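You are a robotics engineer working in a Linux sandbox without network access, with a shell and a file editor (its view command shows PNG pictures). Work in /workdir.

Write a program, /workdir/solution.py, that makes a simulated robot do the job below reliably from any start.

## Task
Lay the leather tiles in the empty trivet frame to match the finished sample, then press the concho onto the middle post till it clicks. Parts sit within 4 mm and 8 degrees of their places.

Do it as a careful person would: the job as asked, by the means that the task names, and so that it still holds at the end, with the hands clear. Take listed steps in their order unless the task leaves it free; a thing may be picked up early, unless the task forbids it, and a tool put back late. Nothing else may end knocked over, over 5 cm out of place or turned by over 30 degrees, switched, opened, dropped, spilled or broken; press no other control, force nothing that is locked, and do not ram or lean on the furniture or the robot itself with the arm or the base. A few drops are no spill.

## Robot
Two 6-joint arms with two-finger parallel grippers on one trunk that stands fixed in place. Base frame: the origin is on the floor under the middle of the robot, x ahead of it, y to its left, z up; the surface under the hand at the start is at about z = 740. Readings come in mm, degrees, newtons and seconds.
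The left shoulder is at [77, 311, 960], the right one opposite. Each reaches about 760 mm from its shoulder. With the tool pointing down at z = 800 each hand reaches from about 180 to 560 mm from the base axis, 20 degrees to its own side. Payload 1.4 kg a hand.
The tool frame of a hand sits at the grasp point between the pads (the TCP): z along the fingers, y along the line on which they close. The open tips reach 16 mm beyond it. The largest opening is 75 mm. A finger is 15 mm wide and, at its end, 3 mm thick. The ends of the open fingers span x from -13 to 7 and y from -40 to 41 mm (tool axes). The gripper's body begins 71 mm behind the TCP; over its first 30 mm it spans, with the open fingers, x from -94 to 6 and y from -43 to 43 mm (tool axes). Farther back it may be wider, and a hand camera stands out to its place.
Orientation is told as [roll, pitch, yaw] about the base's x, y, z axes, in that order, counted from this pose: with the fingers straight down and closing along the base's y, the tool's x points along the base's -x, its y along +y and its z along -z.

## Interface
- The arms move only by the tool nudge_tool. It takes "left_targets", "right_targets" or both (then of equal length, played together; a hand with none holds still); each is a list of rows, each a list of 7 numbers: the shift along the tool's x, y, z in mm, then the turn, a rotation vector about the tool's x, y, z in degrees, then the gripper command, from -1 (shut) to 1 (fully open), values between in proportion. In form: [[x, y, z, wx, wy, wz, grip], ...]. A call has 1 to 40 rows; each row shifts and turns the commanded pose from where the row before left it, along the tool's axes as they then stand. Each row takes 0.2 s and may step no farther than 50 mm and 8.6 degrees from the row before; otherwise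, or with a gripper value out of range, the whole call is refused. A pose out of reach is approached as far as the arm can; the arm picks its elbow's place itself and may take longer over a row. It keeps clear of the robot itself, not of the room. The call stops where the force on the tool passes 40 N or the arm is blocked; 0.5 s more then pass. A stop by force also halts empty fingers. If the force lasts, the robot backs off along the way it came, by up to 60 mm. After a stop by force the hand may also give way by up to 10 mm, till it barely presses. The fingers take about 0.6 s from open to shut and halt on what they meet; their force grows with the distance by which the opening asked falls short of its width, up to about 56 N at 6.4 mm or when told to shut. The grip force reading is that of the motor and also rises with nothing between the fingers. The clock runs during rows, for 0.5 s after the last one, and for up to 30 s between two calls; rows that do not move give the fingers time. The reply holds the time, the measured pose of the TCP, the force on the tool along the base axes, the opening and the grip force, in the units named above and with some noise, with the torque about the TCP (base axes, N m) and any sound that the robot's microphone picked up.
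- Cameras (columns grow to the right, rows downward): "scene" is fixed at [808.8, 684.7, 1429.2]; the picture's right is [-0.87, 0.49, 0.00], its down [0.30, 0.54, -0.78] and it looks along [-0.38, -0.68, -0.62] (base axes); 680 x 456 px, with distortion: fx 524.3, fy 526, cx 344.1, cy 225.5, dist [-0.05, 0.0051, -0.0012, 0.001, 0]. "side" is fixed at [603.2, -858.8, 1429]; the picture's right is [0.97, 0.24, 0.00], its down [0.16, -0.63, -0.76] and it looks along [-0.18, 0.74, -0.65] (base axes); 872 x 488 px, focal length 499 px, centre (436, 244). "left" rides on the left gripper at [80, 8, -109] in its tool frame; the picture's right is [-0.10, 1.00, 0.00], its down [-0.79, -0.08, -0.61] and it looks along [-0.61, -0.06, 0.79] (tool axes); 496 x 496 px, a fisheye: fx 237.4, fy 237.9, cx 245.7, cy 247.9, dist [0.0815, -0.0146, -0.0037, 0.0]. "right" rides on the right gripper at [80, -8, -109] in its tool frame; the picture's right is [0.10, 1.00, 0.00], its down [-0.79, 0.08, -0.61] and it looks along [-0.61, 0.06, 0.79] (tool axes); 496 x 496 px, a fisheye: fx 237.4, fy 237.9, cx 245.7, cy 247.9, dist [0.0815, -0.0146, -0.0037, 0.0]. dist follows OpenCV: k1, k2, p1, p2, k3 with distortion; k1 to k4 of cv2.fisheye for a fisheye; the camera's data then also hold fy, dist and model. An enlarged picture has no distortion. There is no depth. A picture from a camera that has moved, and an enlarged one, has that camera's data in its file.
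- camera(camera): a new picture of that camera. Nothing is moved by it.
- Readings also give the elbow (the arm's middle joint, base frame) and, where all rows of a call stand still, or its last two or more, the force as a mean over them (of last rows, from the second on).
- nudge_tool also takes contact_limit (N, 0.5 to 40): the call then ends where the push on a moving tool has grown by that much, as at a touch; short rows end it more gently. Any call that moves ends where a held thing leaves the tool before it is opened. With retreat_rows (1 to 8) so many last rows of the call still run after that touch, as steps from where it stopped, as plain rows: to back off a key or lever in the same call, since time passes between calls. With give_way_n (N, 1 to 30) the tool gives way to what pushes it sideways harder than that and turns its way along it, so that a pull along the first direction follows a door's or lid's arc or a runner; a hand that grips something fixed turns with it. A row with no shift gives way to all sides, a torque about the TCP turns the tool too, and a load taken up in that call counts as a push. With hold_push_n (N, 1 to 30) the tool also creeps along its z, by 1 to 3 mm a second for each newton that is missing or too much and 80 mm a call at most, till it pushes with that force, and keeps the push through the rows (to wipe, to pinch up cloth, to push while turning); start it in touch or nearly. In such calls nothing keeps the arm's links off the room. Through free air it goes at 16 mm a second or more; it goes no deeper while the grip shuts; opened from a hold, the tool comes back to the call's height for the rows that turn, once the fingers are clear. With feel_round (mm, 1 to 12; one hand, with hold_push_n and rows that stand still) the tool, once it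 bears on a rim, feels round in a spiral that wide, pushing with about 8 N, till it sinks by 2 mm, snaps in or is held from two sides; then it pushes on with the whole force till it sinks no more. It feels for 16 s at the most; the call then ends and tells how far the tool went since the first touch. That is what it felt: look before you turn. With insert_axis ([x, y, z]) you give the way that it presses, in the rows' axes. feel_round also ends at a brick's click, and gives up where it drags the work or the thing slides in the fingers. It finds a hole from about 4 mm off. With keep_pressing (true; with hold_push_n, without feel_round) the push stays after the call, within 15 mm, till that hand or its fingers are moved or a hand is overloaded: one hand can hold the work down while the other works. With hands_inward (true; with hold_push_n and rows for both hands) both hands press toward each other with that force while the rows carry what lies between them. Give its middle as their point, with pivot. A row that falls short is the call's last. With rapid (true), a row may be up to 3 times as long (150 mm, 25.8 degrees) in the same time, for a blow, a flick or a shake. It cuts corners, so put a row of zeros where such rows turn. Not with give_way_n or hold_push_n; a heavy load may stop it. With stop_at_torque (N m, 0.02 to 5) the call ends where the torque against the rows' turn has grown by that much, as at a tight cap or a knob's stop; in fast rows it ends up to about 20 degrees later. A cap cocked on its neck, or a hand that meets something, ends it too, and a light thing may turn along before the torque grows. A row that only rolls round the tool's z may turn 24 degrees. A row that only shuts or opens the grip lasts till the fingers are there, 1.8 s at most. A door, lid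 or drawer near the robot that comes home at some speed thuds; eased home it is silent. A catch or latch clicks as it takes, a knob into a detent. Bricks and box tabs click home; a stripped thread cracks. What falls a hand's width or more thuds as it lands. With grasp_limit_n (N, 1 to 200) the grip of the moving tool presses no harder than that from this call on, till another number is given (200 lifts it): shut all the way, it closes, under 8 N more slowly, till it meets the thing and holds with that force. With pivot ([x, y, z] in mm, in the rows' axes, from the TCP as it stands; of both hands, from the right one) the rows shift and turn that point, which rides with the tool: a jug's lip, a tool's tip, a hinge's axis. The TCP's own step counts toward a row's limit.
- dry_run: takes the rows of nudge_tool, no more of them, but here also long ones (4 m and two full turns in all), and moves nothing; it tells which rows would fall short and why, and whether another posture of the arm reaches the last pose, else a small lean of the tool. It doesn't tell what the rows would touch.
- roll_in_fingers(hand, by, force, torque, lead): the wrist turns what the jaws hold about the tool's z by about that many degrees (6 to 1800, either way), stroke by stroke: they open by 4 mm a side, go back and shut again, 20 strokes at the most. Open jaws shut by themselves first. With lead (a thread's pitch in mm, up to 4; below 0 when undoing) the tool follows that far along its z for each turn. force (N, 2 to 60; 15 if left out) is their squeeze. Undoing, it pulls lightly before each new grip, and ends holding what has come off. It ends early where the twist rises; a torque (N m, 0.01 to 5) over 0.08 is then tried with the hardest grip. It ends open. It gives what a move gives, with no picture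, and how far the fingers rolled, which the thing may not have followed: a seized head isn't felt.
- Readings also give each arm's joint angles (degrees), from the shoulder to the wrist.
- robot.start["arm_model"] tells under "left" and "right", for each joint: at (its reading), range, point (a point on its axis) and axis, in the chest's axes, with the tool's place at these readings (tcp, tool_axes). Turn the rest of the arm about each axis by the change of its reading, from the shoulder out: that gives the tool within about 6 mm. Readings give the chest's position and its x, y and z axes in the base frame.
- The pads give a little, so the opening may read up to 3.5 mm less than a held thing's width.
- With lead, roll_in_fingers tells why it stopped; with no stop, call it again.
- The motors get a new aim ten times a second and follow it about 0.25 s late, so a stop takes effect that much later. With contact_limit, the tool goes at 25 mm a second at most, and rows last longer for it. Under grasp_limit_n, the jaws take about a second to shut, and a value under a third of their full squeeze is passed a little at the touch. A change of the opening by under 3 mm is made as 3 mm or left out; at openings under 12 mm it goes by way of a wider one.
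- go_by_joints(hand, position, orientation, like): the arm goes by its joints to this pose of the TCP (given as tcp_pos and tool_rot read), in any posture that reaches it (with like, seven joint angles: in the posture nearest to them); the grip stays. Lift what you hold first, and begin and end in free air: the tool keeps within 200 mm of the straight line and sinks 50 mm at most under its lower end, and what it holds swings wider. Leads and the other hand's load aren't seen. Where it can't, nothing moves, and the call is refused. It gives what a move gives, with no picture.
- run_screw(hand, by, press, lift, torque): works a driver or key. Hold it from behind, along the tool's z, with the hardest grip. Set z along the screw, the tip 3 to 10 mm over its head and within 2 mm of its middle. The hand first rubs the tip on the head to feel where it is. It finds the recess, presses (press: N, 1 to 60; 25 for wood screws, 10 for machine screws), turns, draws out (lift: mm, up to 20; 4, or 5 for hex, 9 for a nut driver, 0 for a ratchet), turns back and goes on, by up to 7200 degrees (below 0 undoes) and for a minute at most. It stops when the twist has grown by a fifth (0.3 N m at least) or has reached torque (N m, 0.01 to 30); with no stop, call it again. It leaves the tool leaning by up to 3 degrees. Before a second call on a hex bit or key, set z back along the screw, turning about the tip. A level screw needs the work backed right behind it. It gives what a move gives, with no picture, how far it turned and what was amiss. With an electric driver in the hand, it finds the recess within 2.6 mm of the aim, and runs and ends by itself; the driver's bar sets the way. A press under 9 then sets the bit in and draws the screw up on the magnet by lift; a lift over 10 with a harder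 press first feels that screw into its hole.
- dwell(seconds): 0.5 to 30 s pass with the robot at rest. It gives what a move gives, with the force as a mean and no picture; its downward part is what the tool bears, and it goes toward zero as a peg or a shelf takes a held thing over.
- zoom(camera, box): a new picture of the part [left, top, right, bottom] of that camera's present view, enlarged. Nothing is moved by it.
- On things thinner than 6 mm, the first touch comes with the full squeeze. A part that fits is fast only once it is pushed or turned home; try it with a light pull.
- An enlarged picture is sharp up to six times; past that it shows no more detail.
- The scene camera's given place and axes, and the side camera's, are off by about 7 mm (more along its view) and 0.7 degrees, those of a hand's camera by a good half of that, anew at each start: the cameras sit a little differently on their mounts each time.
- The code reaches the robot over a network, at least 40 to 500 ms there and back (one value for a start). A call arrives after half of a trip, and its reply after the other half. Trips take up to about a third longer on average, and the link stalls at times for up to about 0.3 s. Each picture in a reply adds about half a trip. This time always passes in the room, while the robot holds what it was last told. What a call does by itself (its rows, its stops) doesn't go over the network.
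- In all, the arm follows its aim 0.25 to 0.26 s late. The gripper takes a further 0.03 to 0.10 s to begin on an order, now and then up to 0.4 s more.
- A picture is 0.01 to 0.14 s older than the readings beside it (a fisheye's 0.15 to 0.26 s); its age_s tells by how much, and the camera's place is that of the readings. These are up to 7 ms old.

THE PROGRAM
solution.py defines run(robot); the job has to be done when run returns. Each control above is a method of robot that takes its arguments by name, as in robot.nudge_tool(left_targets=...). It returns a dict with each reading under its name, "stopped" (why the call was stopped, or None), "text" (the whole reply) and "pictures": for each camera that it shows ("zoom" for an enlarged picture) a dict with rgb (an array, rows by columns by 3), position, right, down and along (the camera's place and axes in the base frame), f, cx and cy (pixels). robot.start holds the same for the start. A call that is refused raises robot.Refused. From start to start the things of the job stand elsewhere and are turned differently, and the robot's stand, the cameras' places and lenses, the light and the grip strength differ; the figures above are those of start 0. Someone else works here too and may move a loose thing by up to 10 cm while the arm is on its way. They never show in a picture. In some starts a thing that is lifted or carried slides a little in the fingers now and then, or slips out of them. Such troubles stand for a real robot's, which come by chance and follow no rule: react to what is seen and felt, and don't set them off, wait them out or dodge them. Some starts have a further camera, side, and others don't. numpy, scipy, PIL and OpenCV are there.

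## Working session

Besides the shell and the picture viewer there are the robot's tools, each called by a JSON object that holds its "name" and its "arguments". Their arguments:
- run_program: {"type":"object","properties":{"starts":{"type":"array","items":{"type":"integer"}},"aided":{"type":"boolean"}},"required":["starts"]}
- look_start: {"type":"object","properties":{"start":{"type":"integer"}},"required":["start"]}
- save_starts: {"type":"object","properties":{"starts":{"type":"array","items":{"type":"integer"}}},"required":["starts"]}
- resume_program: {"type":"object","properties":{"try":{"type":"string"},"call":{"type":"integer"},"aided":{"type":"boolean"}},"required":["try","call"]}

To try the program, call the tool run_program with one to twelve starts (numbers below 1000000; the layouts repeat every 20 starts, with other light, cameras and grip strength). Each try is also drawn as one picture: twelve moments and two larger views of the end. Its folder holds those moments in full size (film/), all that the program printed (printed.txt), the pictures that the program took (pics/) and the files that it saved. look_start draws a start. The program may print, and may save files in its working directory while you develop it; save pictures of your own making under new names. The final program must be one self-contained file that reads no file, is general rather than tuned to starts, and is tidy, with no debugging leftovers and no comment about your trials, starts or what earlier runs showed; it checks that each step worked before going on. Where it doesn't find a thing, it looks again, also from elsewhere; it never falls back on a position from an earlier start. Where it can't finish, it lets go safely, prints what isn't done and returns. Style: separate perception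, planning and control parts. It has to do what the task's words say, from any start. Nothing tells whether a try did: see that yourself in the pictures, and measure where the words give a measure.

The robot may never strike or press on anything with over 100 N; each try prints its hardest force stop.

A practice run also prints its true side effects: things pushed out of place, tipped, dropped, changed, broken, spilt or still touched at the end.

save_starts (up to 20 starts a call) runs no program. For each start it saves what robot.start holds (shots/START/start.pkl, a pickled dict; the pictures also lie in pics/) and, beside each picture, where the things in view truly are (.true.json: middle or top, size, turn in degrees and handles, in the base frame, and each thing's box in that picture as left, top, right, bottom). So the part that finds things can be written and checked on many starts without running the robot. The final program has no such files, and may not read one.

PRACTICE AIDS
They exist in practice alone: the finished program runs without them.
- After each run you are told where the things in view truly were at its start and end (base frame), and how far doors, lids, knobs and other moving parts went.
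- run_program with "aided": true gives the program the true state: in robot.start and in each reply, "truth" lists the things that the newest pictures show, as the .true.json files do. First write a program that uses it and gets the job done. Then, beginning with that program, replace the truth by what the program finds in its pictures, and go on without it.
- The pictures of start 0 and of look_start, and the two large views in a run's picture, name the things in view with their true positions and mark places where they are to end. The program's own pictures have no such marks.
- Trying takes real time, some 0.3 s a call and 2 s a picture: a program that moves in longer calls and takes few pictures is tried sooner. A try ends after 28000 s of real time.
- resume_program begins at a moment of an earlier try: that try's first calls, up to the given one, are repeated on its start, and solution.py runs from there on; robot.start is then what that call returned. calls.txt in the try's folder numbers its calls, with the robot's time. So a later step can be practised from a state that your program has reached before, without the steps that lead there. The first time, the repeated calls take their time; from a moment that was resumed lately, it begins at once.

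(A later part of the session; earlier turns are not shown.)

```bash
cd /workdir && ls -la . src dev tmp runs && cat src/10_geometry.py
```

```text
.:
total 40
drwxr-xr-x  9 agent agent 4096 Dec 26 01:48 .
drwxr-xr-x 22 root  root  4096 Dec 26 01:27 ..
drwxr-xr-x  3 agent agent 4096 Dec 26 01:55 dev
drwxr-xr-x  2 agent agent 4096 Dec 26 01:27 pics
drwxr-xr-x 12 agent agent 4096 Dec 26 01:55 runs
drwxr-xr-x 22 agent agent 4096 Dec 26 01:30 shots
-rw-r--r--  1 agent agent 1034 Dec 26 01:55 solution.py
drwxr-xr-x  2 agent agent 4096 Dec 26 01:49 src
drwxr-xr-x  3 agent agent 4096 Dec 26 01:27 start0
drwxr-xr-x  2 agent agent 4096 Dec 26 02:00 tmp

dev:
total 84
drwxr-xr-x 3 agent agent 4096 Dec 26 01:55 .
drwxr-xr-x 9 agent agent 4096 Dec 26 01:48 ..
drwxr-xr-x 2 agent agent 4096 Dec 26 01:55 __pycache__
-rw-r--r-- 1 agent agent 1451 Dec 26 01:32 base.py
-rw-r--r-- 1 agent agent 4516 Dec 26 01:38 cal1.py
-rw-r--r-- 1 agent agent 3735 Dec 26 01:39 cal2.py
-rw-r--r-- 1 agent agent 2101 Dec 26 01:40 cal3.py
-rw-r--r-- 1 agent agent 4494 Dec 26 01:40 cal4.py
-rw-r--r-- 1 agent agent 1623 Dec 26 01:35 cam.py
-rw-r--r-- 1 agent agent 1665 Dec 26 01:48 core.py
-rw-r--r-- 1 agent agent 2027 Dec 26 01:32 exp1.py
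-rw-r--r-- 1 agent agent 4183 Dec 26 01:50 exp2.py
-rw-r--r-- 1 agent agent 1034 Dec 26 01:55 exp3.py
-rw-r--r-- 1 agent agent 1628 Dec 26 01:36 explib.py
-rw-r--r-- 1 agent agent 2880 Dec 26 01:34 kin.py
-rw-r--r-- 1 agent agent  683 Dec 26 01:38 lm.py
-rw-r--r-- 1 agent agent  581 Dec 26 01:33 mont.py
-rw-r--r-- 1 agent agent 1215 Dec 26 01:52 rec.py

runs:
total 48
drwxr-xr-x 12 agent agent 4096 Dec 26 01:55 .
drwxr-xr-x  9 agent agent 4096 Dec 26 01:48 ..
drwxr-xr-x  3 agent agent 4096 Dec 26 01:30 002_start1
drwxr-xr-x  4 agent agent 4096 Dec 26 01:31 003_start0
drwxr-xr-x  4 agent agent 4096 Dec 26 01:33 004_start0
drwxr-xr-x  4 agent agent 4096 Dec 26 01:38 005_start0
drwxr-xr-x  4 agent agent 4096 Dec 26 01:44 006_start0
drwxr-xr-x  4 agent agent 4096 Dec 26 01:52 007_start1
drwxr-xr-x  4 agent agent 4096 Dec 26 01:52 007_start2
drwxr-xr-x  4 agent agent 4096 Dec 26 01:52 007_start3
drwxr-xr-x  4 agent agent 4096 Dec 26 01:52 007_start5
drwxr-xr-x  4 agent agent 4096 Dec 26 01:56 008_start3

src:
total 44
drwxr-xr-x 2 agent agent  4096 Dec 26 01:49 .
drwxr-xr-x 9 agent agent  4096 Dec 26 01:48 ..
-rw-r--r-- 1 agent agent  6628 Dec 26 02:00 10_geometry.py
-rw-r--r-- 1 agent agent  7527 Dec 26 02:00 20_arm.py
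-rw-r--r-- 1 agent agent 19465 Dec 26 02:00 30_perception.py

tmp:
total 27712
drwxr-xr-x 2 agent agent    4096 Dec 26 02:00 .
drwxr-xr-x 9 agent agent    4096 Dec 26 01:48 ..
-rw-r--r-- 1 agent agent 1704970 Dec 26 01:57 a.png
-rw-r--r-- 1 agent agent 1504919 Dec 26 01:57 b.png
-rw-r--r-- 1 agent agent 8131698 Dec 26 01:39 cal1.pkl
-rw-r--r-- 1 agent agent 7385137 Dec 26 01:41 cal4.pkl
-rw-r--r-- 1 agent agent   43395 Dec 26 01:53 delta.pkl
-rw-r--r-- 1 agent agent     445 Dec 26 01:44 r.py
-rw-r--r-- 1 agent agent     278 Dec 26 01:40 sampleT.pkl
-rw-r--r-- 1 agent agent 2875382 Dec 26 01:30 scene_0.png
-rw-r--r-- 1 agent agent 2824207 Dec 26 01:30 scene_12.png
-rw-r--r-- 1 agent agent  929491 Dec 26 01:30 scene_18.png
-rw-r--r-- 1 agent agent 2897538 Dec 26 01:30 scene_6.png
-rw-r--r-- 1 agent agent     677 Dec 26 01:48 t1.py
-rw-r--r-- 1 agent agent    1398 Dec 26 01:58 t10.py
-rw-r--r-- 1 agent agent    1760 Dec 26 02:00 t11.py
-rw-r--r-- 1 agent agent    1012 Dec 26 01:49 t2.py
-rw-r--r-- 1 agent agent     716 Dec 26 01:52 t3.py
-rw-r--r-- 1 agent agent    1349 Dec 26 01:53 t4.py
-rw-r--r-- 1 agent agent     896 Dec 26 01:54 t5.py
-rw-r--r-- 1 agent agent     558 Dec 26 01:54 t6.py
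-rw-r--r-- 1 agent agent     851 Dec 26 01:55 t7.py
-rw-r--r-- 1 agent agent     404 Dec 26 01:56 t8.py
-rw-r--r-- 1 agent agent     497 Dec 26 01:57 t9.py
"""Lays the leather tiles in the trivet frame like the sample and presses the concho on.

Lengths are in mm and angles in degrees. Poses are 4 x 4 matrices. The arms' readings are only
roughly true, so all close work is steered by the hand cameras: the tiles' stitches, the frame's
rim and the fingertips are measured in the same camera.
"""
import itertools
from dataclasses import dataclass

import cv2
import numpy as np
from scipy.optimize import least_squares, linear_sum_assignment
from scipy.sparse.csgraph import connected_components
from scipy.spatial import cKDTree
from scipy.spatial.transform import Rotation

# ======================================================================================
# Geometry
# ======================================================================================

FINGERS_DOWN = np.diag([-1.0, 1.0, -1.0])


def pose(rotation=None, position=(0, 0, 0)):
    result = np.eye(4)
    if rotation is not None:
        result[:3, :3] = rotation
    result[:3, 3] = position
    return result


def inverse(place):
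    return pose(place[:3, :3].T, -place[:3, :3].T @ place[:3, 3])


def turn(vector):
    return cv2.Rodrigues(np.radians(np.asarray(vector, float)))[0]


def turn_of(rotation):
    return np.degrees(Rotation.from_matrix(rotation).as_rotvec())


def nearest_rotation(matrix):
    left, _, right = np.linalg.svd(matrix)
    return left @ right


def shift(x=0.0, y=0.0, z=0.0):
    return pose(position=(x, y, z))


def upright(x, y, z, yaw=0.0):
    return pose(turn([0, 0, yaw]), (x, y, z))


def motion(vector):
    """The pose that a shift and a rotation vector, six numbers, stand for."""
    return pose(turn(vector[3:]), vector[:3])


def between(first, second):
    """The shift and the rotation vector that lead from one pose to another, in the first's axes."""
    step = inverse(first) @ second
    return np.concatenate([step[:3, 3], turn_of(step[:3, :3])])


def carry(place, points):
    return np.asarray(points, float) @ place[:3, :3].T + place[:3, 3]


def at_height(points, z=0.0):
    points = np.asarray(points, float)
    return np.column_stack([points[:, :2], np.broadcast_to(z, len(points))])


def yaw_of(place):
    return np.degrees(np.arctan2(place[1, 0], place[0, 0]))


def tilt_of(place):
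    return np.degrees(np.arccos(np.clip(place[2, 2], -1, 1)))


def levelled(place, z=None):
    return upright(place[0, 3], place[1, 3], place[2, 3] if z is None else z, yaw_of(place))


def wrap(angle, period=360.0):
    return (angle + period / 2) % period - period / 2


def headings(angles):
    return np.column_stack([np.cos(np.radians(angles)), np.sin(np.radians(angles))])


def apart(first, second):
    """How far two poses' origins are from each other, seen from above."""
    return float(np.hypot(*(first[:2, 3] - second[:2, 3])))


def square(half):
    return np.array([[half, half], [-half, half], [-half, -half], [half, -half]], float)


# ======================================================================================
# The parts
# ======================================================================================

CELL = 45.0                          # side of a square or diamond of the pattern
FIELD = CELL * (1 + 0.5 ** 0.5)      # half width of the pattern
JOINT = 0.6                          # a tile's edge lies this far inside its cell
SEAM = 3.6                           # and its stitches this far
STITCH_PITCH = 3.6
CORNER_RADIUS = 1.5
TILE_THICKNESS = 11.0
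LOOSE_TOP = 760.0                    # expected height of the top of a tile on the board
FRAME_RISE = 9.0                     # a laid tile's top is this much higher
RIM_INNER, RIM_OUTER, RIM_ROUNDING = 77.6, 90.1, 1.3
RIM_TOP, RIM_FOOT, POST_TOP = -4.5, -20.0, 9.0     # in the frame, 0 is the laid tiles' top
POST_RADIUS = 2.5
BOARD = LOOSE_TOP - TILE_THICKNESS


class Shape:
    """A kind of tile. Its axes sit on its top, in the point that is equally far from all sides."""

    def __init__(self, name, sides, radius, symmetry, thread):
        self.name, self.symmetry, self.thread = name, symmetry, thread
        self.normals = headings(sides)
        self.seam = radius - SEAM
        self.edge = radius - JOINT
        self.loop = self.corners(self.seam)
        self.outline = self.corners(self.edge)
        cores = self.corners(self.edge - CORNER_RADIUS)
        ways = headings(np.arange(0, 360, 22.5))
        rounded = cores[(ways @ cores.T).argmax(1)] + CORNER_RADIUS * ways
        along = [np.linspace(a, b, 7) + CORNER_RADIUS * normal
                 for a, b, normal in zip(np.roll(cores, 1, 0), cores, self.normals)]
        self.border = np.vstack([rounded, *along])
        lengths = np.linalg.norm(self.loop - np.roll(self.loop, 1, 0), axis=1)
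        self.stitches = lengths.sum() / STITCH_PITCH

    def corners(self, radius):
        pairs = zip(self.normals, np.roll(self.normals, -1, 0))
        return np.array([np.linalg.solve([a, b], [radius, radius]) for a, b in pairs])

    def beyond(self, points, radius):
        """How far points lie outside each side of the shape, if that is drawn with this radius."""
        return points[..., :2] @ self.normals.T - radius


DIAMOND = Shape('diamond', [67.5, 112.5, 247.5, 292.5], CELL * 0.5 ** 1.5, 180, +1)
SQUARE = Shape('square', [0, 90, 180, 270], CELL / 2, 90, +1)
TRIANGLE = Shape('triangle', [45, 180, 315], CELL * (1 - 0.5 ** 0.5), 360, -1)
SHAPES = (DIAMOND, SQUARE, TRIANGLE)


@dataclass(eq=False)
class Tile:
    shape: Shape
    pose: np.ndarray
    colour: str = ''
    quality: float = 0.0

    def is_like(self, other):
        return self.shape is other.shape and self.colour == other.colour

    def placed(self, place):
        return Tile(self.shape, place, self.colour, self.quality)

    def symmetries(self):
        return [self.pose @ upright(0, 0, 0, yaw) for yaw in range(0, 360, self.shape.symmetry)]

    def pose_near(self, place):
        """Of the poses that leave the tile looking the same, the one turned most like another."""
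        return max(self.symmetries(), key=lambda own: own[:3, 0] @ place[:3, 0])


def pattern():
    """The sixteen places of the eight-pointed star, in the frame's axes."""
    star = [Tile(DIAMOND, upright(0, 0, 0, 22.5 + 45 * k) @ shift(CELL * np.cos(np.pi / 8)))
            for k in range(8)]
    quarters = [upright(0, 0, 0, 90 * k) for k in range(4)]
    corner, side = FIELD - CELL / 2, FIELD - TRIANGLE.seam - SEAM
    return (star + [Tile(SQUARE, quarter @ shift(corner, corner)) for quarter in quarters]
            + [Tile(TRIANGLE, quarter @ upright(side, 0, 0, 180)) for quarter in quarters])
```

```bash
cd /workdir && cat src/20_arm.py
```

```text
# ======================================================================================
# The arms
# ======================================================================================

JOINTS = [0, 1, 3, 4, 5, 6]          # the entries of the readings that are real joints
HOME = np.array([0.0, 0.0, 90.0, 90.0, 90.0, 0.0])   # arm straight ahead, fingers down
LEAST_ELBOW = 12.0
FULL_OPENING = 75.0
TIP = 16.0                           # the fingers end this far beyond the TCP
TIP_HALF_WIDTH = 5.0


class Arm:
    """Kinematics: a turntable, three parallel joints, and a wrist of two crossing axes."""

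    def __init__(self, start, side):
        model = start['arm_model'][side]
        chest = pose(np.array(start['chest axes']).T, start['chest position'])
        self.low, self.high = np.array(model['range'])[JOINTS].T
        self.low[2] = LEAST_ELBOW
        self.at = np.array(model['at'])[JOINTS]
        self.points = carry(chest, np.array(model['point'])[JOINTS])
        axes = np.array(model['axis'])[JOINTS] @ chest[:3, :3].T
        self.axes = axes / np.linalg.norm(axes, axis=1)[:, None]
        self.tool = chest @ pose(nearest_rotation(np.array(model['tool_axes']).T), model['tcp'])
        self.points, axes, self.tool = self.links(HOME)
        self.axes, self.at = np.rint(axes), HOME
        self.base = self.points[0, :2]
        self.wrist = np.array([self.points[5, 0], self.base[1], self.points[4, 2]])

    def links(self, joints):
        """A point and the axis of each joint, and the tool's pose."""
        moved, points, axes = np.eye(4), [], []
        for point, axis, angle in zip(self.points, self.axes, joints - self.at):
            points.append(carry(moved, point))
            axes.append(moved[:3, :3] @ axis)
            rotation = turn(axis * angle)
            moved = moved @ pose(rotation, point - rotation @ point)
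        return np.array(points), np.array(axes), moved @ self.tool

    def forward(self, joints):
        return self.links(joints)[2]

    def solve(self, target):
        """The joint angles, elbow up, for a pose of the tool; None if the arm is too short."""
        moved = target @ inverse(self.tool)
        wrist = carry(moved, self.wrist)
        x, y = wrist[:2] - self.base
        swing = np.arctan2(y, x)
        rest = turn([0, 0, -np.degrees(swing)]) @ moved[:3, :3]
        pitch = np.arctan2(rest[0, 2], rest[2, 2])
        lean = -np.arcsin(np.clip(rest[1, 2], -1, 1))
        roll = np.arctan2(rest[1, 0], rest[1, 1])
        shoulder, elbow, hinge, home = (p[2] + 1j * p[0] for p in (*self.points[1:4], self.wrist))
        upper, fore = elbow - shoulder, hinge - elbow
        goal = wrist[2] + 1j * (self.base[0] + np.hypot(x, y))
        goal = goal - (home - hinge) * np.exp(1j * pitch) - shoulder
        cosine = (abs(goal) ** 2 - abs(upper) ** 2 - abs(fore) ** 2) / (2 * abs(upper * fore))
        if abs(cosine) > 1:
            return None
        bend = np.arccos(cosine) - np.angle(fore / upper)
        lift = np.angle(goal / (upper + fore * np.exp(1j * bend)))
        angles = np.degrees([swing, lift, bend, pitch - lift - bend, lean, roll])
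        return HOME + wrap(angles) * self.axes.sum(1)

    def slack(self, joints):
        """How many degrees the joints are from their nearest end."""
        if joints is None:
            return -np.inf
        return min((joints - self.low).min(), (self.high - joints).min())


def read_pose(reply, side):
    rotation = Rotation.from_euler('xyz', reply[side + '_tool_rot'], degrees=True).as_matrix()
    return pose(rotation @ FINGERS_DOWN, reply[side + '_tcp_pos'])


def read_camera(data):
    axes = np.array([data['right'], data['down'], data['along']]).T
    return pose(nearest_rotation(axes), data['position'])


class TrueArm:
    """An arm as it truly stands: its base, its joints' zeros and its camera are a little off."""

    SPREAD = np.array([10, 4, 12, 0.3, 1.0, 0.3, 0.3, 1.0, 0.3, 4, 2, 3, 0.4, 0.4, 0.4])
    PIVOT = np.array([400.0, 0.0, 800.0])

    def __init__(self, start, side):
        self.ideal = Arm(start, side)
        self.given_mount = inverse(read_pose(start, side)) @ read_camera(start['pictures'][side])
        self.tip_mount = self.given_mount
        self.set_errors(np.zeros(len(self.SPREAD)))

    def set_errors(self, errors):
        self.errors, self.zeros = errors, errors[6:12]
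        self.stand = shift(*self.PIVOT) @ motion(errors[:6]) @ shift(*-self.PIVOT)
        tips = shift(TIP_HALF_WIDTH, 0, TIP)
        self.mount = tips @ pose(turn(errors[12:])) @ inverse(tips) @ self.tip_mount

    def set_tip_mount(self, mount):
        self.tip_mount = mount
        self.set_errors(self.errors)

    def tool(self, joints):
        return self.stand @ self.ideal.forward(joints + self.zeros)

    def camera(self, joints):
        return self.tool(joints) @ self.mount

    def joints_for(self, tool):
        joints = self.ideal.solve(inverse(self.stand) @ tool)
        return None if joints is None else joints - self.zeros

    def slack(self, tool):
        return self.ideal.slack(self.joints_for(tool))

    def gradients(self, joints, point):
        """How a point and the axes that ride with the camera move with each of the errors."""
        points, axes, tool = self.ideal.links(joints + self.zeros)
        tips = self.stand @ tool @ shift(TIP_HALF_WIDTH, 0, TIP)
        points = np.vstack([[self.PIVOT] * 3, carry(self.stand, points), [tips[:3, 3]] * 3])
        axes = np.vstack([np.eye(3), axes @ self.stand[:3, :3].T, tips[:3, :3].T])
        turning = np.hstack([np.cross(axes, point - points) * np.pi / 180, axes])
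        return np.vstack([np.eye(3, 6), turning]).T


@dataclass
class Sighting:
    """A level thing of known height, as an arm's camera saw it."""
    arm: TrueArm
    joints: np.ndarray
    seen: np.ndarray
    is_frame: bool = False


def calibrate(arms, sightings, frame):
    """Finds the arms' errors that make all sightings agree. Returns the frame's pose, if seen."""
    size = len(TrueArm.SPREAD)
    spread = np.concatenate([*[TrueArm.SPREAD] * len(arms), [1e3] * 3])
    for tolerance in (12.0, 6.0, 3.0, 3.0):
        state = np.concatenate([*[arm.errors for arm in arms], np.zeros(3)])
        system, pull = np.diag(spread ** -2.0), state * spread ** -2.0
        for sighting in sightings:
            place = sighting.arm.camera(sighting.joints) @ sighting.seen
            rows = np.zeros((6, len(state)))
            first = arms.index(sighting.arm) * size
            rows[:, first:first + size] = sighting.arm.gradients(sighting.joints, place[:3, 3])
            if sighting.is_frame:
                rows[[0, 1, 5], [-3, -2, -1]] = -1
                due, noise = frame, np.array([0.8, 0.8, 0.4, 0.2, 0.2, 0.25])
            else:
                due = levelled(place, LOOSE_TOP)
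                noise = np.array([np.inf, np.inf, 0.8, 0.6, 0.6, np.inf])
            misfit = np.concatenate([(place - due)[:3, 3], turn_of(place[:3, :3] @ due[:3, :3].T)])
            misfit, rows = misfit / noise, rows / noise[:, None]
            weight = 1 / (1 + misfit @ misfit / tolerance ** 2)
            system, pull = system + weight * rows.T @ rows, pull + weight * rows.T @ misfit
        state = state - np.linalg.solve(system, pull)
        for index, arm in enumerate(arms):
            arm.set_errors(state[index * size:(index + 1) * size])
        if frame is not None:
            frame = shift(*state[-3:-1]) @ frame @ upright(0, 0, 0, state[-1])
    return frame
```

```bash
cd /workdir && cat src/30_perception.py
```

```text
# ======================================================================================
# Perception
# ======================================================================================

class Picture:
    """A camera picture with the pose that its camera is believed to have had."""

    def __init__(self, data, camera_pose, joints=None):
        self.rgb = np.ascontiguousarray(data['rgb'], np.uint8)
        self.pose, self.joints = camera_pose, joints
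        self.focal = np.array([data['f'], data.get('fy', data['f'])])
        self.centre = np.array([data['cx'], data['cy']]) - 0.5
        self.fisheye = data['dist'] if data.get('model') == 'fisheye' else None

    def grey(self):
        return self.rgb.astype(np.float32) @ np.float32([0.35, 0.5, 0.15])

    def pixels(self, points):
        """Where points, given in the camera's axes, show."""
        side, depth = points[..., :2], points[..., 2]
        if self.fisheye is None:
            scale = 1 / np.maximum(depth, 1e-3)
        else:
            radius = np.hypot(side[..., 0], side[..., 1]) + 1e-9
            angle = np.arctan2(radius, depth)
            scale = angle * np.polyval([*self.fisheye[::-1], 1], angle ** 2) / radius
        return self.centre + self.focal * side * scale[..., None]

    def rays(self, pixels):
        """The lines of sight, in the camera's axes, of pixels of an enlarged picture."""
        return at_height((pixels - self.centre) / self.focal, 1.0)

    def inside(self, pixels, border=2):
        size = np.array(self.rgb.shape[1::-1])
        return ((pixels >= border) & (pixels <= size - 1 - border)).all(-1)

    def sample(self, pixels, image=None):
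        pixels = np.clip(pixels, -10, 10000).astype(np.float32)
        return cv2.remap(self.rgb if image is None else image, pixels[..., 0], pixels[..., 1],
                         cv2.INTER_CUBIC, borderMode=cv2.BORDER_REPLICATE)

    def top_view(self, plane, low, high, step, image=None):
        """The picture redrawn on a patch of a pose's xy plane (rows: x), and what of it is seen."""
        local = (inverse(self.pose) @ plane).astype(np.float32)
        xs, ys = (np.arange(a, b, step, dtype=np.float32) for a, b in zip(low, high))
        points = xs[:, None, None] * local[:3, 0] + ys[None, :, None] * local[:3, 1] + local[:3, 3]
        pixels = self.pixels(points)
        return self.sample(pixels, image), self.inside(pixels)

    def footprint(self, plane, reach):
        """The bounds of what an enlarged picture shows of a plane within reach of its origin."""
        corners = (square(0.5) + 0.5) * self.rgb.shape[1::-1]
        points, _ = meet(inverse(plane) @ self.pose, self.rays(corners))
        return np.maximum(points[:, :2].min(0), -reach), np.minimum(points[:, :2].max(0), reach)


def meet(camera, rays, height=0.0):
    """Where the rays of a camera meet a level plane, and their slopes (run per unit of rise)."""
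    directions = rays @ camera[:3, :3].T
    slopes = directions / np.minimum(directions[:, 2:], -0.05)
    return camera[:3, 3] + slopes * np.reshape(height - camera[2, 3], (-1, 1)), slopes


def line_gradients(points, slopes, normals):
    """How the distances of met points from lines change as the thing with the lines moves."""
    lever = np.column_stack([normals, -(normals * slopes[:, :2]).sum(1)])
    return -np.hstack([lever, np.cross(points, lever) * np.pi / 180])


@dataclass
class Stitches:
    """Lines of sight to stitches (camera axes), their thread (+1 light, -1 dark), their ground."""
    rays: np.ndarray
    thread: np.ndarray
    ground: np.ndarray

    def __getitem__(self, which):
        return Stitches(self.rays[which], self.thread[which], self.ground[which])

    def __len__(self):
        return len(self.thread)


def find_stitches(picture, plane, reach):
    """Finds small light and dark dashes near a plane, within reach of its origin."""
    step = 0.25
    low, high = picture.footprint(plane, reach)
    if (high - low).min() < 10:
        return Stitches(np.zeros((0, 3)), np.zeros(0), np.zeros((0, 3)))
    view, seen = picture.top_view(plane, low, high, step, np.log(picture.grey() + 15) * 85 - 228)
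    view = cv2.GaussianBlur(view, (0, 0), 1.2)
    ground = cv2.medianBlur(np.clip(view, 0, 255).astype(np.uint8), 17).astype(np.float32)
    relief = view - cv2.GaussianBlur(ground, (0, 0), 1.5)
    seen = cv2.erode(seen.astype(np.uint8), np.ones((17, 17)), borderValue=0) > 0
    ring = np.rint(7 * headings(np.arange(0, 360, 22.5))).astype(int)
    patch = np.array(list(itertools.product(range(-5, 6), repeat=2)))
    patch = patch[np.hypot(*patch.T) < 5.6]
    spots, threads = [], []
    for thread in (1, -1):
        signal = relief * thread
        smooth = cv2.GaussianBlur(signal, (0, 0), 1.3)
        peaks = np.argwhere((smooth >= cv2.dilate(smooth, np.ones((9, 9)))) & (smooth > 4) & seen)
        drop = (thread * (view[tuple(peaks.T)] - view[tuple((peaks[:, None] + ring).T)])).min(0)
        clear = drop > np.maximum(0.3 * signal[tuple(peaks.T)], 4)
        peaks, drop = peaks[clear], drop[clear]
        if len(peaks):
            strongest = [drop[near].max() for near in cKDTree(peaks).query_ball_point(peaks, 32)]
            peaks = peaks[drop > 0.35 * np.array(strongest)]
        weights = signal[tuple((peaks[:, None] + patch).T)].T
        weights = np.maximum(weights - 0.5 * signal[tuple(peaks.T)][:, None], 0)
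        spots.append(peaks + weights @ patch / weights.sum(1)[:, None])
        threads.append(np.full(len(peaks), thread))
    rays = carry(inverse(picture.pose) @ plane, at_height(low + step * np.vstack(spots)))
    grounds = np.zeros((0, 3))
    if len(rays):
        beside = rays[:, None] + at_height(ring * step) @ plane[:3, :3].T @ picture.pose[:3, :3]
        grounds = np.median(picture.sample(picture.pixels(beside)), axis=1)
    return Stitches(rays / np.linalg.norm(rays, axis=1)[:, None], np.concatenate(threads), grounds)


def seam_offsets(shape, camera, rays):
    """For a camera in a tile's axes: the rays' offsets from the seam, gradients, corner distances."""
    points, slopes = meet(camera, rays)
    offsets = shape.beyond(points, shape.seam)
    ranked = np.sort(offsets, axis=1)
    gradients = line_gradients(points, slopes, shape.normals[offsets.argmax(1)])
    return ranked[:, -1], gradients, -ranked[:, -2]


def fit_tile(shape, guess, camera, stitches, scales=(2, 1, 0.5, 0.25, 0.12, 0.08, 0.08)):
    """Fits a tile's seam to stitches in all six degrees of freedom. Returns it and its stitches."""
    rays = stitches.rays
    place = guess
    for scale in scales:
        offsets, gradients, corner = seam_offsets(shape, inverse(place) @ camera, rays)
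        weights = (stitches.thread == shape.thread) / (1 + (offsets / scale) ** 2) ** 2
        weights = weights * np.where(corner > 1.5, 1, 0.3 * (scale > 0.3))
        damping = np.diag([0.01, 0.01, 0.03, 0.01, 0.01, 0.002]) * scale ** 2
        weighted = gradients.T * weights
        place = place @ motion(-np.linalg.solve(weighted @ gradients + damping, weighted @ offsets))
    local = inverse(place) @ camera
    offsets, _, corner = seam_offsets(shape, local, rays)
    own = (np.abs(offsets) < np.where(corner > 1.5, 0.22, 0.6)) & (stitches.thread == shape.thread)
    sides = shape.beyond(meet(local, rays[own])[0], shape.seam).argmax(1)
    counts = np.bincount(sides, minlength=len(shape.normals))
    quality = own.sum() / shape.stitches if counts.min() >= 2 and local[2, 3] > 20 else 0.0
    colour = colour_of(shape, stitches.ground[own]) if quality else ''
    return Tile(shape, place, colour, quality), own


def colour_of(shape, grounds):
    if shape is not DIAMOND:
        return ''
    red, green, blue = np.median(grounds, axis=0)
    return 'red' if red > 0.6 * green + 0.4 * blue + 0.08 * red else 'teal'


def first_guesses(shape, points):
    """Places and turns of a shape, in the plane, that suit a loop of points best."""
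    yaws = np.arange(0, shape.symmetry, 7.5)
    sides = np.degrees(np.arctan2(shape.normals[:, 1], shape.normals[:, 0]))
    guesses = []
    for yaw in yaws:
        normals = headings(sides + yaw)
        reach = points @ normals.T
        extent = np.sort(reach, axis=0)[-3]
        *centre, radius = np.linalg.lstsq(at_height(normals, 1.0), extent, rcond=None)[0]
        misfit = np.abs((reach - normals @ centre).max(1) - radius)
        guesses.append((np.minimum(misfit, 2.5).mean() + 0.2 * abs(radius - shape.seam),
                        centre, yaw, radius / shape.seam))
    return sorted(guesses, key=lambda guess: guess[0])[:2]


def find_tiles(stitches, camera, height):
    """Finds all tiles whose stitches are seen, lying roughly level at about this height."""
    points, _ = meet(camera, stitches.rays, height)
    tiles, free = [], np.ones(len(points), bool)
    for link, thread in itertools.product((5.2, 9.0), (1, -1)):
        chosen = np.flatnonzero(free & (stitches.thread == thread))
        if len(chosen) < 15:
            continue
        tree = cKDTree(points[chosen])
        _, labels = connected_components(tree.sparse_distance_matrix(tree, link), directed=False)
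        for label in np.flatnonzero(np.bincount(labels) >= 15):
            loop = points[chosen[labels == label], :2]
            if np.ptp(loop, axis=0).max() > 95:
                continue
            near = np.flatnonzero(free & (np.hypot(*(points[:, :2] - loop.mean(0)).T) < 50))
            fits = []
            for shape in (shape for shape in SHAPES if shape.thread == thread):
                for misfit, centre, yaw, size in first_guesses(shape, loop):
                    if misfit < 2.2 and 0.7 < size < 1.4:
                        spot = camera[:3, 3] + ([*centre, height] - camera[:3, 3]) / size
                        scales = (2, 2, 1.5, 1, 1, 0.5, 0.5, 0.25, 0.15, 0.1, 0.1)
                        fits.append(fit_tile(shape, upright(*spot, yaw), camera, stitches[near],
                                             scales))
            fits = [fit for fit in fits if fit[0].quality > 0.6 and tilt_of(fit[0].pose) < 42]
            if fits:
                tile, own = max(fits, key=lambda fit: fit[0].quality - tilt_of(fit[0].pose) / 300)
                tiles.append(tile)
                free[near[own]] = False
    return tiles


def hidden_by(tile, camera, rays):
    """Which of a camera's rays pass through a tile, or close by it."""
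    local = inverse(tile.pose) @ camera
    gaps = [tile.shape.beyond(meet(local, rays, depth)[0], tile.shape.edge).max(1)
            for depth in np.linspace(0, -TILE_THICKNESS, 4)]
    return np.min(gaps, axis=0) < 2.5


def read_sample(stitches, camera, raised):
    """Finds the star that some raised tiles belong to. Returns its pose and its diamonds' colours."""
    slots = pattern()
    for tile, slot in itertools.product(raised, (slots[0], slots[1], slots[8], slots[12])):
        for place in tile.symmetries() if tile.shape is slot.shape else ():
            centre = place @ inverse(slot.pose)
            fits = [fit_tile(DIAMOND, centre @ diamond.pose, camera, stitches)[0]
                    for diamond in slots[:8]]
            if all(fit.quality > 0.4 and apart(fit.pose, centre @ diamond.pose) < 8
                   for fit, diamond in zip(fits, slots)):
                return centre, [fit.colour for fit in fits]
    return None


def spot_frame(picture):
    """Looks for a dark square rim with pale wood on both sides. Returns a score and its pose."""
    step, reach = 2.0, 380.0
    ahead = picture.pose[:3, 3] + 150 * picture.pose[:3, 2]
    best = (-np.inf, None)
    for yaw in np.arange(-45, 45, 3.0):
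        plane = upright(*ahead[:2], LOOSE_TOP + FRAME_RISE + RIM_TOP, yaw)
        view, seen = picture.top_view(plane, [-reach] * 2, [reach] * 2, step, picture.grey())
        view = np.where(seen & (view > 8), np.log(np.maximum(view, 0) + 15), 0).astype(np.float32)
        sides = []
        for axis, sign in itertools.product((0, 1), (1, -1)):
            bands = cv2.blur(view, (64, 3) if axis == 0 else (3, 64))
            inner, rim, outer = (np.roll(bands, -sign * round(radius / step), axis)
                                 for radius in (66, 84, 106))
            sides.append(np.minimum(inner, outer) - np.where(rim > 2.5, rim, 10))
        score = np.sort(sides, axis=0)[:2].mean(0)
        row, column = np.unravel_index(score.argmax(), score.shape)
        if score.max() > best[0]:
            best = (score.max(), plane @ shift(row * step - reach, column * step - reach, -RIM_TOP))
    return best


def rim_lines(camera):
    """The rim's edges that stand against pale wood from here: normal, radius, height, rounding."""
    lines = []
    for normal in SQUARE.normals:
        out = camera[:2, 3] @ normal
        if out < RIM_OUTER - 3:
            lines.append((*normal, RIM_OUTER - RIM_ROUNDING, RIM_TOP - RIM_ROUNDING, RIM_ROUNDING))
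        elif out > RIM_OUTER + 15:
            lines.append((*normal, RIM_OUTER, RIM_FOOT, 0))
        if out > RIM_INNER + 3:
            lines.append((*-normal, -RIM_INNER - RIM_ROUNDING, RIM_TOP - RIM_ROUNDING, RIM_ROUNDING))
        elif out < RIM_INNER - 15:
            lines.append((*-normal, -RIM_INNER, -TILE_THICKNESS, 0))
    return np.array(lines)


def trace_rim(picture, camera, reach, covers):
    """Finds points of the rim's edges near where they are due. Returns their lines and rays."""
    lines = rim_lines(camera)
    along = np.tile(np.arange(-70, 71, 2.0), len(lines))
    lines = np.repeat(lines, len(along) // len(lines), axis=0)
    normals = at_height(lines[:, :2])
    tangents = np.cross([0, 0, 1], normals)
    due = at_height(normals * (lines[:, 2] + lines[:, 4])[:, None] + tangents * along[:, None],
                    lines[:, 3] + 0.5 * lines[:, 4])
    step = 0.2
    across = np.arange(-reach - 0.6, reach + 0.61, step)
    points = due[:, None] + normals[:, None] * across[:, None]
    grey = cv2.GaussianBlur(picture.grey(), (0, 0), 0.7)
    pixels = [picture.pixels(carry(inverse(camera), points + side * tangents[:, None]))
              for side in (-0.6, 0, 0.6)]
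    profile = np.mean([picture.sample(strip, grey) for strip in pixels], axis=0)
    rise = profile[:, 4:] - profile[:, :-4]
    index, peak = np.arange(len(due)), rise[:, 1:-1].argmax(1) + 1
    before, top, after = (rise[index, peak + k] for k in (-1, 0, 1))
    offset = across[peak + 2] + step * (after - before) / np.maximum(4 * top - 2 * (before + after), 1e-6)
    rays = carry(inverse(camera), due + normals * offset[:, None])
    good = (top >= np.maximum(before, after)) & (top > 3 + 0.05 * profile[index, peak + 2])
    good &= picture.inside(pixels[1]).all(1)
    for tile in covers:
        good &= ~hidden_by(tile, camera, rays)
    return lines[good], rays[good]


def rim_offsets(camera, lines, rays):
    points, slopes = meet(camera, rays, lines[:, 3])
    run = (slopes[:, :2] * lines[:, :2]).sum(1)
    offsets = (points[:, :2] * lines[:, :2]).sum(1) - lines[:, 2] - lines[:, 4] * np.hypot(1, run)
    return offsets, line_gradients(points, slopes, lines[:, :2]), np.hypot(1, run)


def fit_frame(picture, guess, stitches, laid, held=None, reaches=(7, 4, 2, 1.2)):
    """Fits the frame, and the tiles that lie flat in it, to a picture.

    Returns the frame's pose and the tiles' poses in it, or None if they aren't seen there.
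    """
    frame, places = guess, [tile.pose for tile in laid]
    for reach in reaches:
        scale = reach / 4
        camera = inverse(frame) @ picture.pose
        covers = laid + ([held.placed(inverse(frame) @ held.pose)] if held else [])
        lines, rays = trace_rim(picture, camera, reach, covers)
        for _ in range(3):
            camera = inverse(frame) @ picture.pose
            offsets, gradients, stretch = rim_offsets(camera, lines, rays)
            weights = np.where(lines[:, 4] > 0, 4, 1) / (1 + (offsets / stretch / scale) ** 2) ** 2
            weights = weights / stretch ** 2
            fitting = np.sum(np.abs(offsets) < 0.4 * stretch)
            system = np.diag([0.1] * 3 + [2.0] * 3 + [2.0] * 3 * len(laid))
            pull = np.zeros(len(system))
            system[:6, :6] += (gradients.T * weights) @ gradients
            pull[:6] += (gradients.T * weights) @ offsets
            points, slopes = meet(camera, stitches.rays)
            for index, (tile, place) in enumerate(zip(laid, places)):
                columns = np.r_[0:6, 6 + 3 * index:9 + 3 * index]
                pull[columns[6:]] += 2.0 * between(tile.pose, place)[[0, 1, 5]]
                beyond = tile.shape.beyond(carry(inverse(place), points), tile.shape.seam)
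                ranked = np.sort(beyond, axis=1)
                own = (np.abs(ranked[:, -1]) < 3) & (ranked[:, -2] < -1.5)
                own &= stitches.thread == tile.shape.thread
                normals = tile.shape.normals[beyond[own].argmax(1)] @ place[:2, :2].T
                offsets, gradients, _ = seam_offsets(tile.shape, inverse(place) @ camera,
                                                     stitches.rays[own])
                gradients = np.hstack([line_gradients(points[own], slopes[own], normals),
                                       gradients[:, [0, 1, 5]]])
                weights = 2 / scale ** 2 / (1 + (offsets / scale) ** 2) ** 2
                fitting += np.sum(np.abs(offsets) < 0.2)
                system[np.ix_(columns, columns)] += (gradients.T * weights) @ gradients
                pull[columns] += (gradients.T * weights) @ offsets
            step = -np.linalg.solve(system, pull)
            frame = frame @ motion(step[:6])
            places = [place @ upright(x, y, 0, yaw)
                      for place, (x, y, yaw) in zip(places, step[6:].reshape(-1, 3))]
    return (frame, places) if fitting >= 90 else None


def find_fingertip(picture, inward):
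    """The line of sight to a finger's foremost inner corner; inward is +1 if it faces right."""
    red = cv2.GaussianBlur(picture.rgb[:, ::inward, 0].astype(np.float32), (0, 0), 1.0)
    dark, light = np.median(red[-60:, 40:180]), np.median(red[:130])
    labels = cv2.connectedComponents((red < (dark + light) / 2).astype(np.uint8))[1]
    finger = labels == labels[-30, 110]
    top = finger.any(1).argmax()
    if light < 1.6 * dark or not 40 < top < len(red) - 120:
        return None
    rows, columns = top + np.arange(18, 60), []
    for row in rows:
        edge = np.flatnonzero(finger[row])[-1]
        run = red[row, edge - 5:edge + 7]
        if len(run) < 12 or run[-1] < 1.4 * run[0]:
            return None
        columns.append(edge + 6.5 - np.sum((run - run[0]) / (run[-1] - run[0])))
    line = np.polyfit(rows, columns, 1)
    if np.std(columns - np.polyval(line, rows)) > 0.4 or not 30 < finger[top + 30].sum() < 65:
        return None
    column = np.polyval(line, top)
    return picture.rays(np.array([[column if inward > 0 else red.shape[1] - 1 - column, top]]))[0]


def mount_from_fingertips(given, rays):
    """The camera's pose on the hand that puts both open fingertips where they were seen."""
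    tips = np.array([[TIP_HALF_WIDTH, side * FULL_OPENING / 2, TIP] for side in (-1, 1)])

    def misfit(change):
        points = carry(inverse(given @ motion(change)), tips)
        offsets = (points - rays * points[:, 2:])[:, :2]
        return np.concatenate([offsets.ravel() / 0.1, change[:3] / 5, change[3:] / 0.4])

    return given @ motion(least_squares(misfit, np.zeros(6)).x)
```

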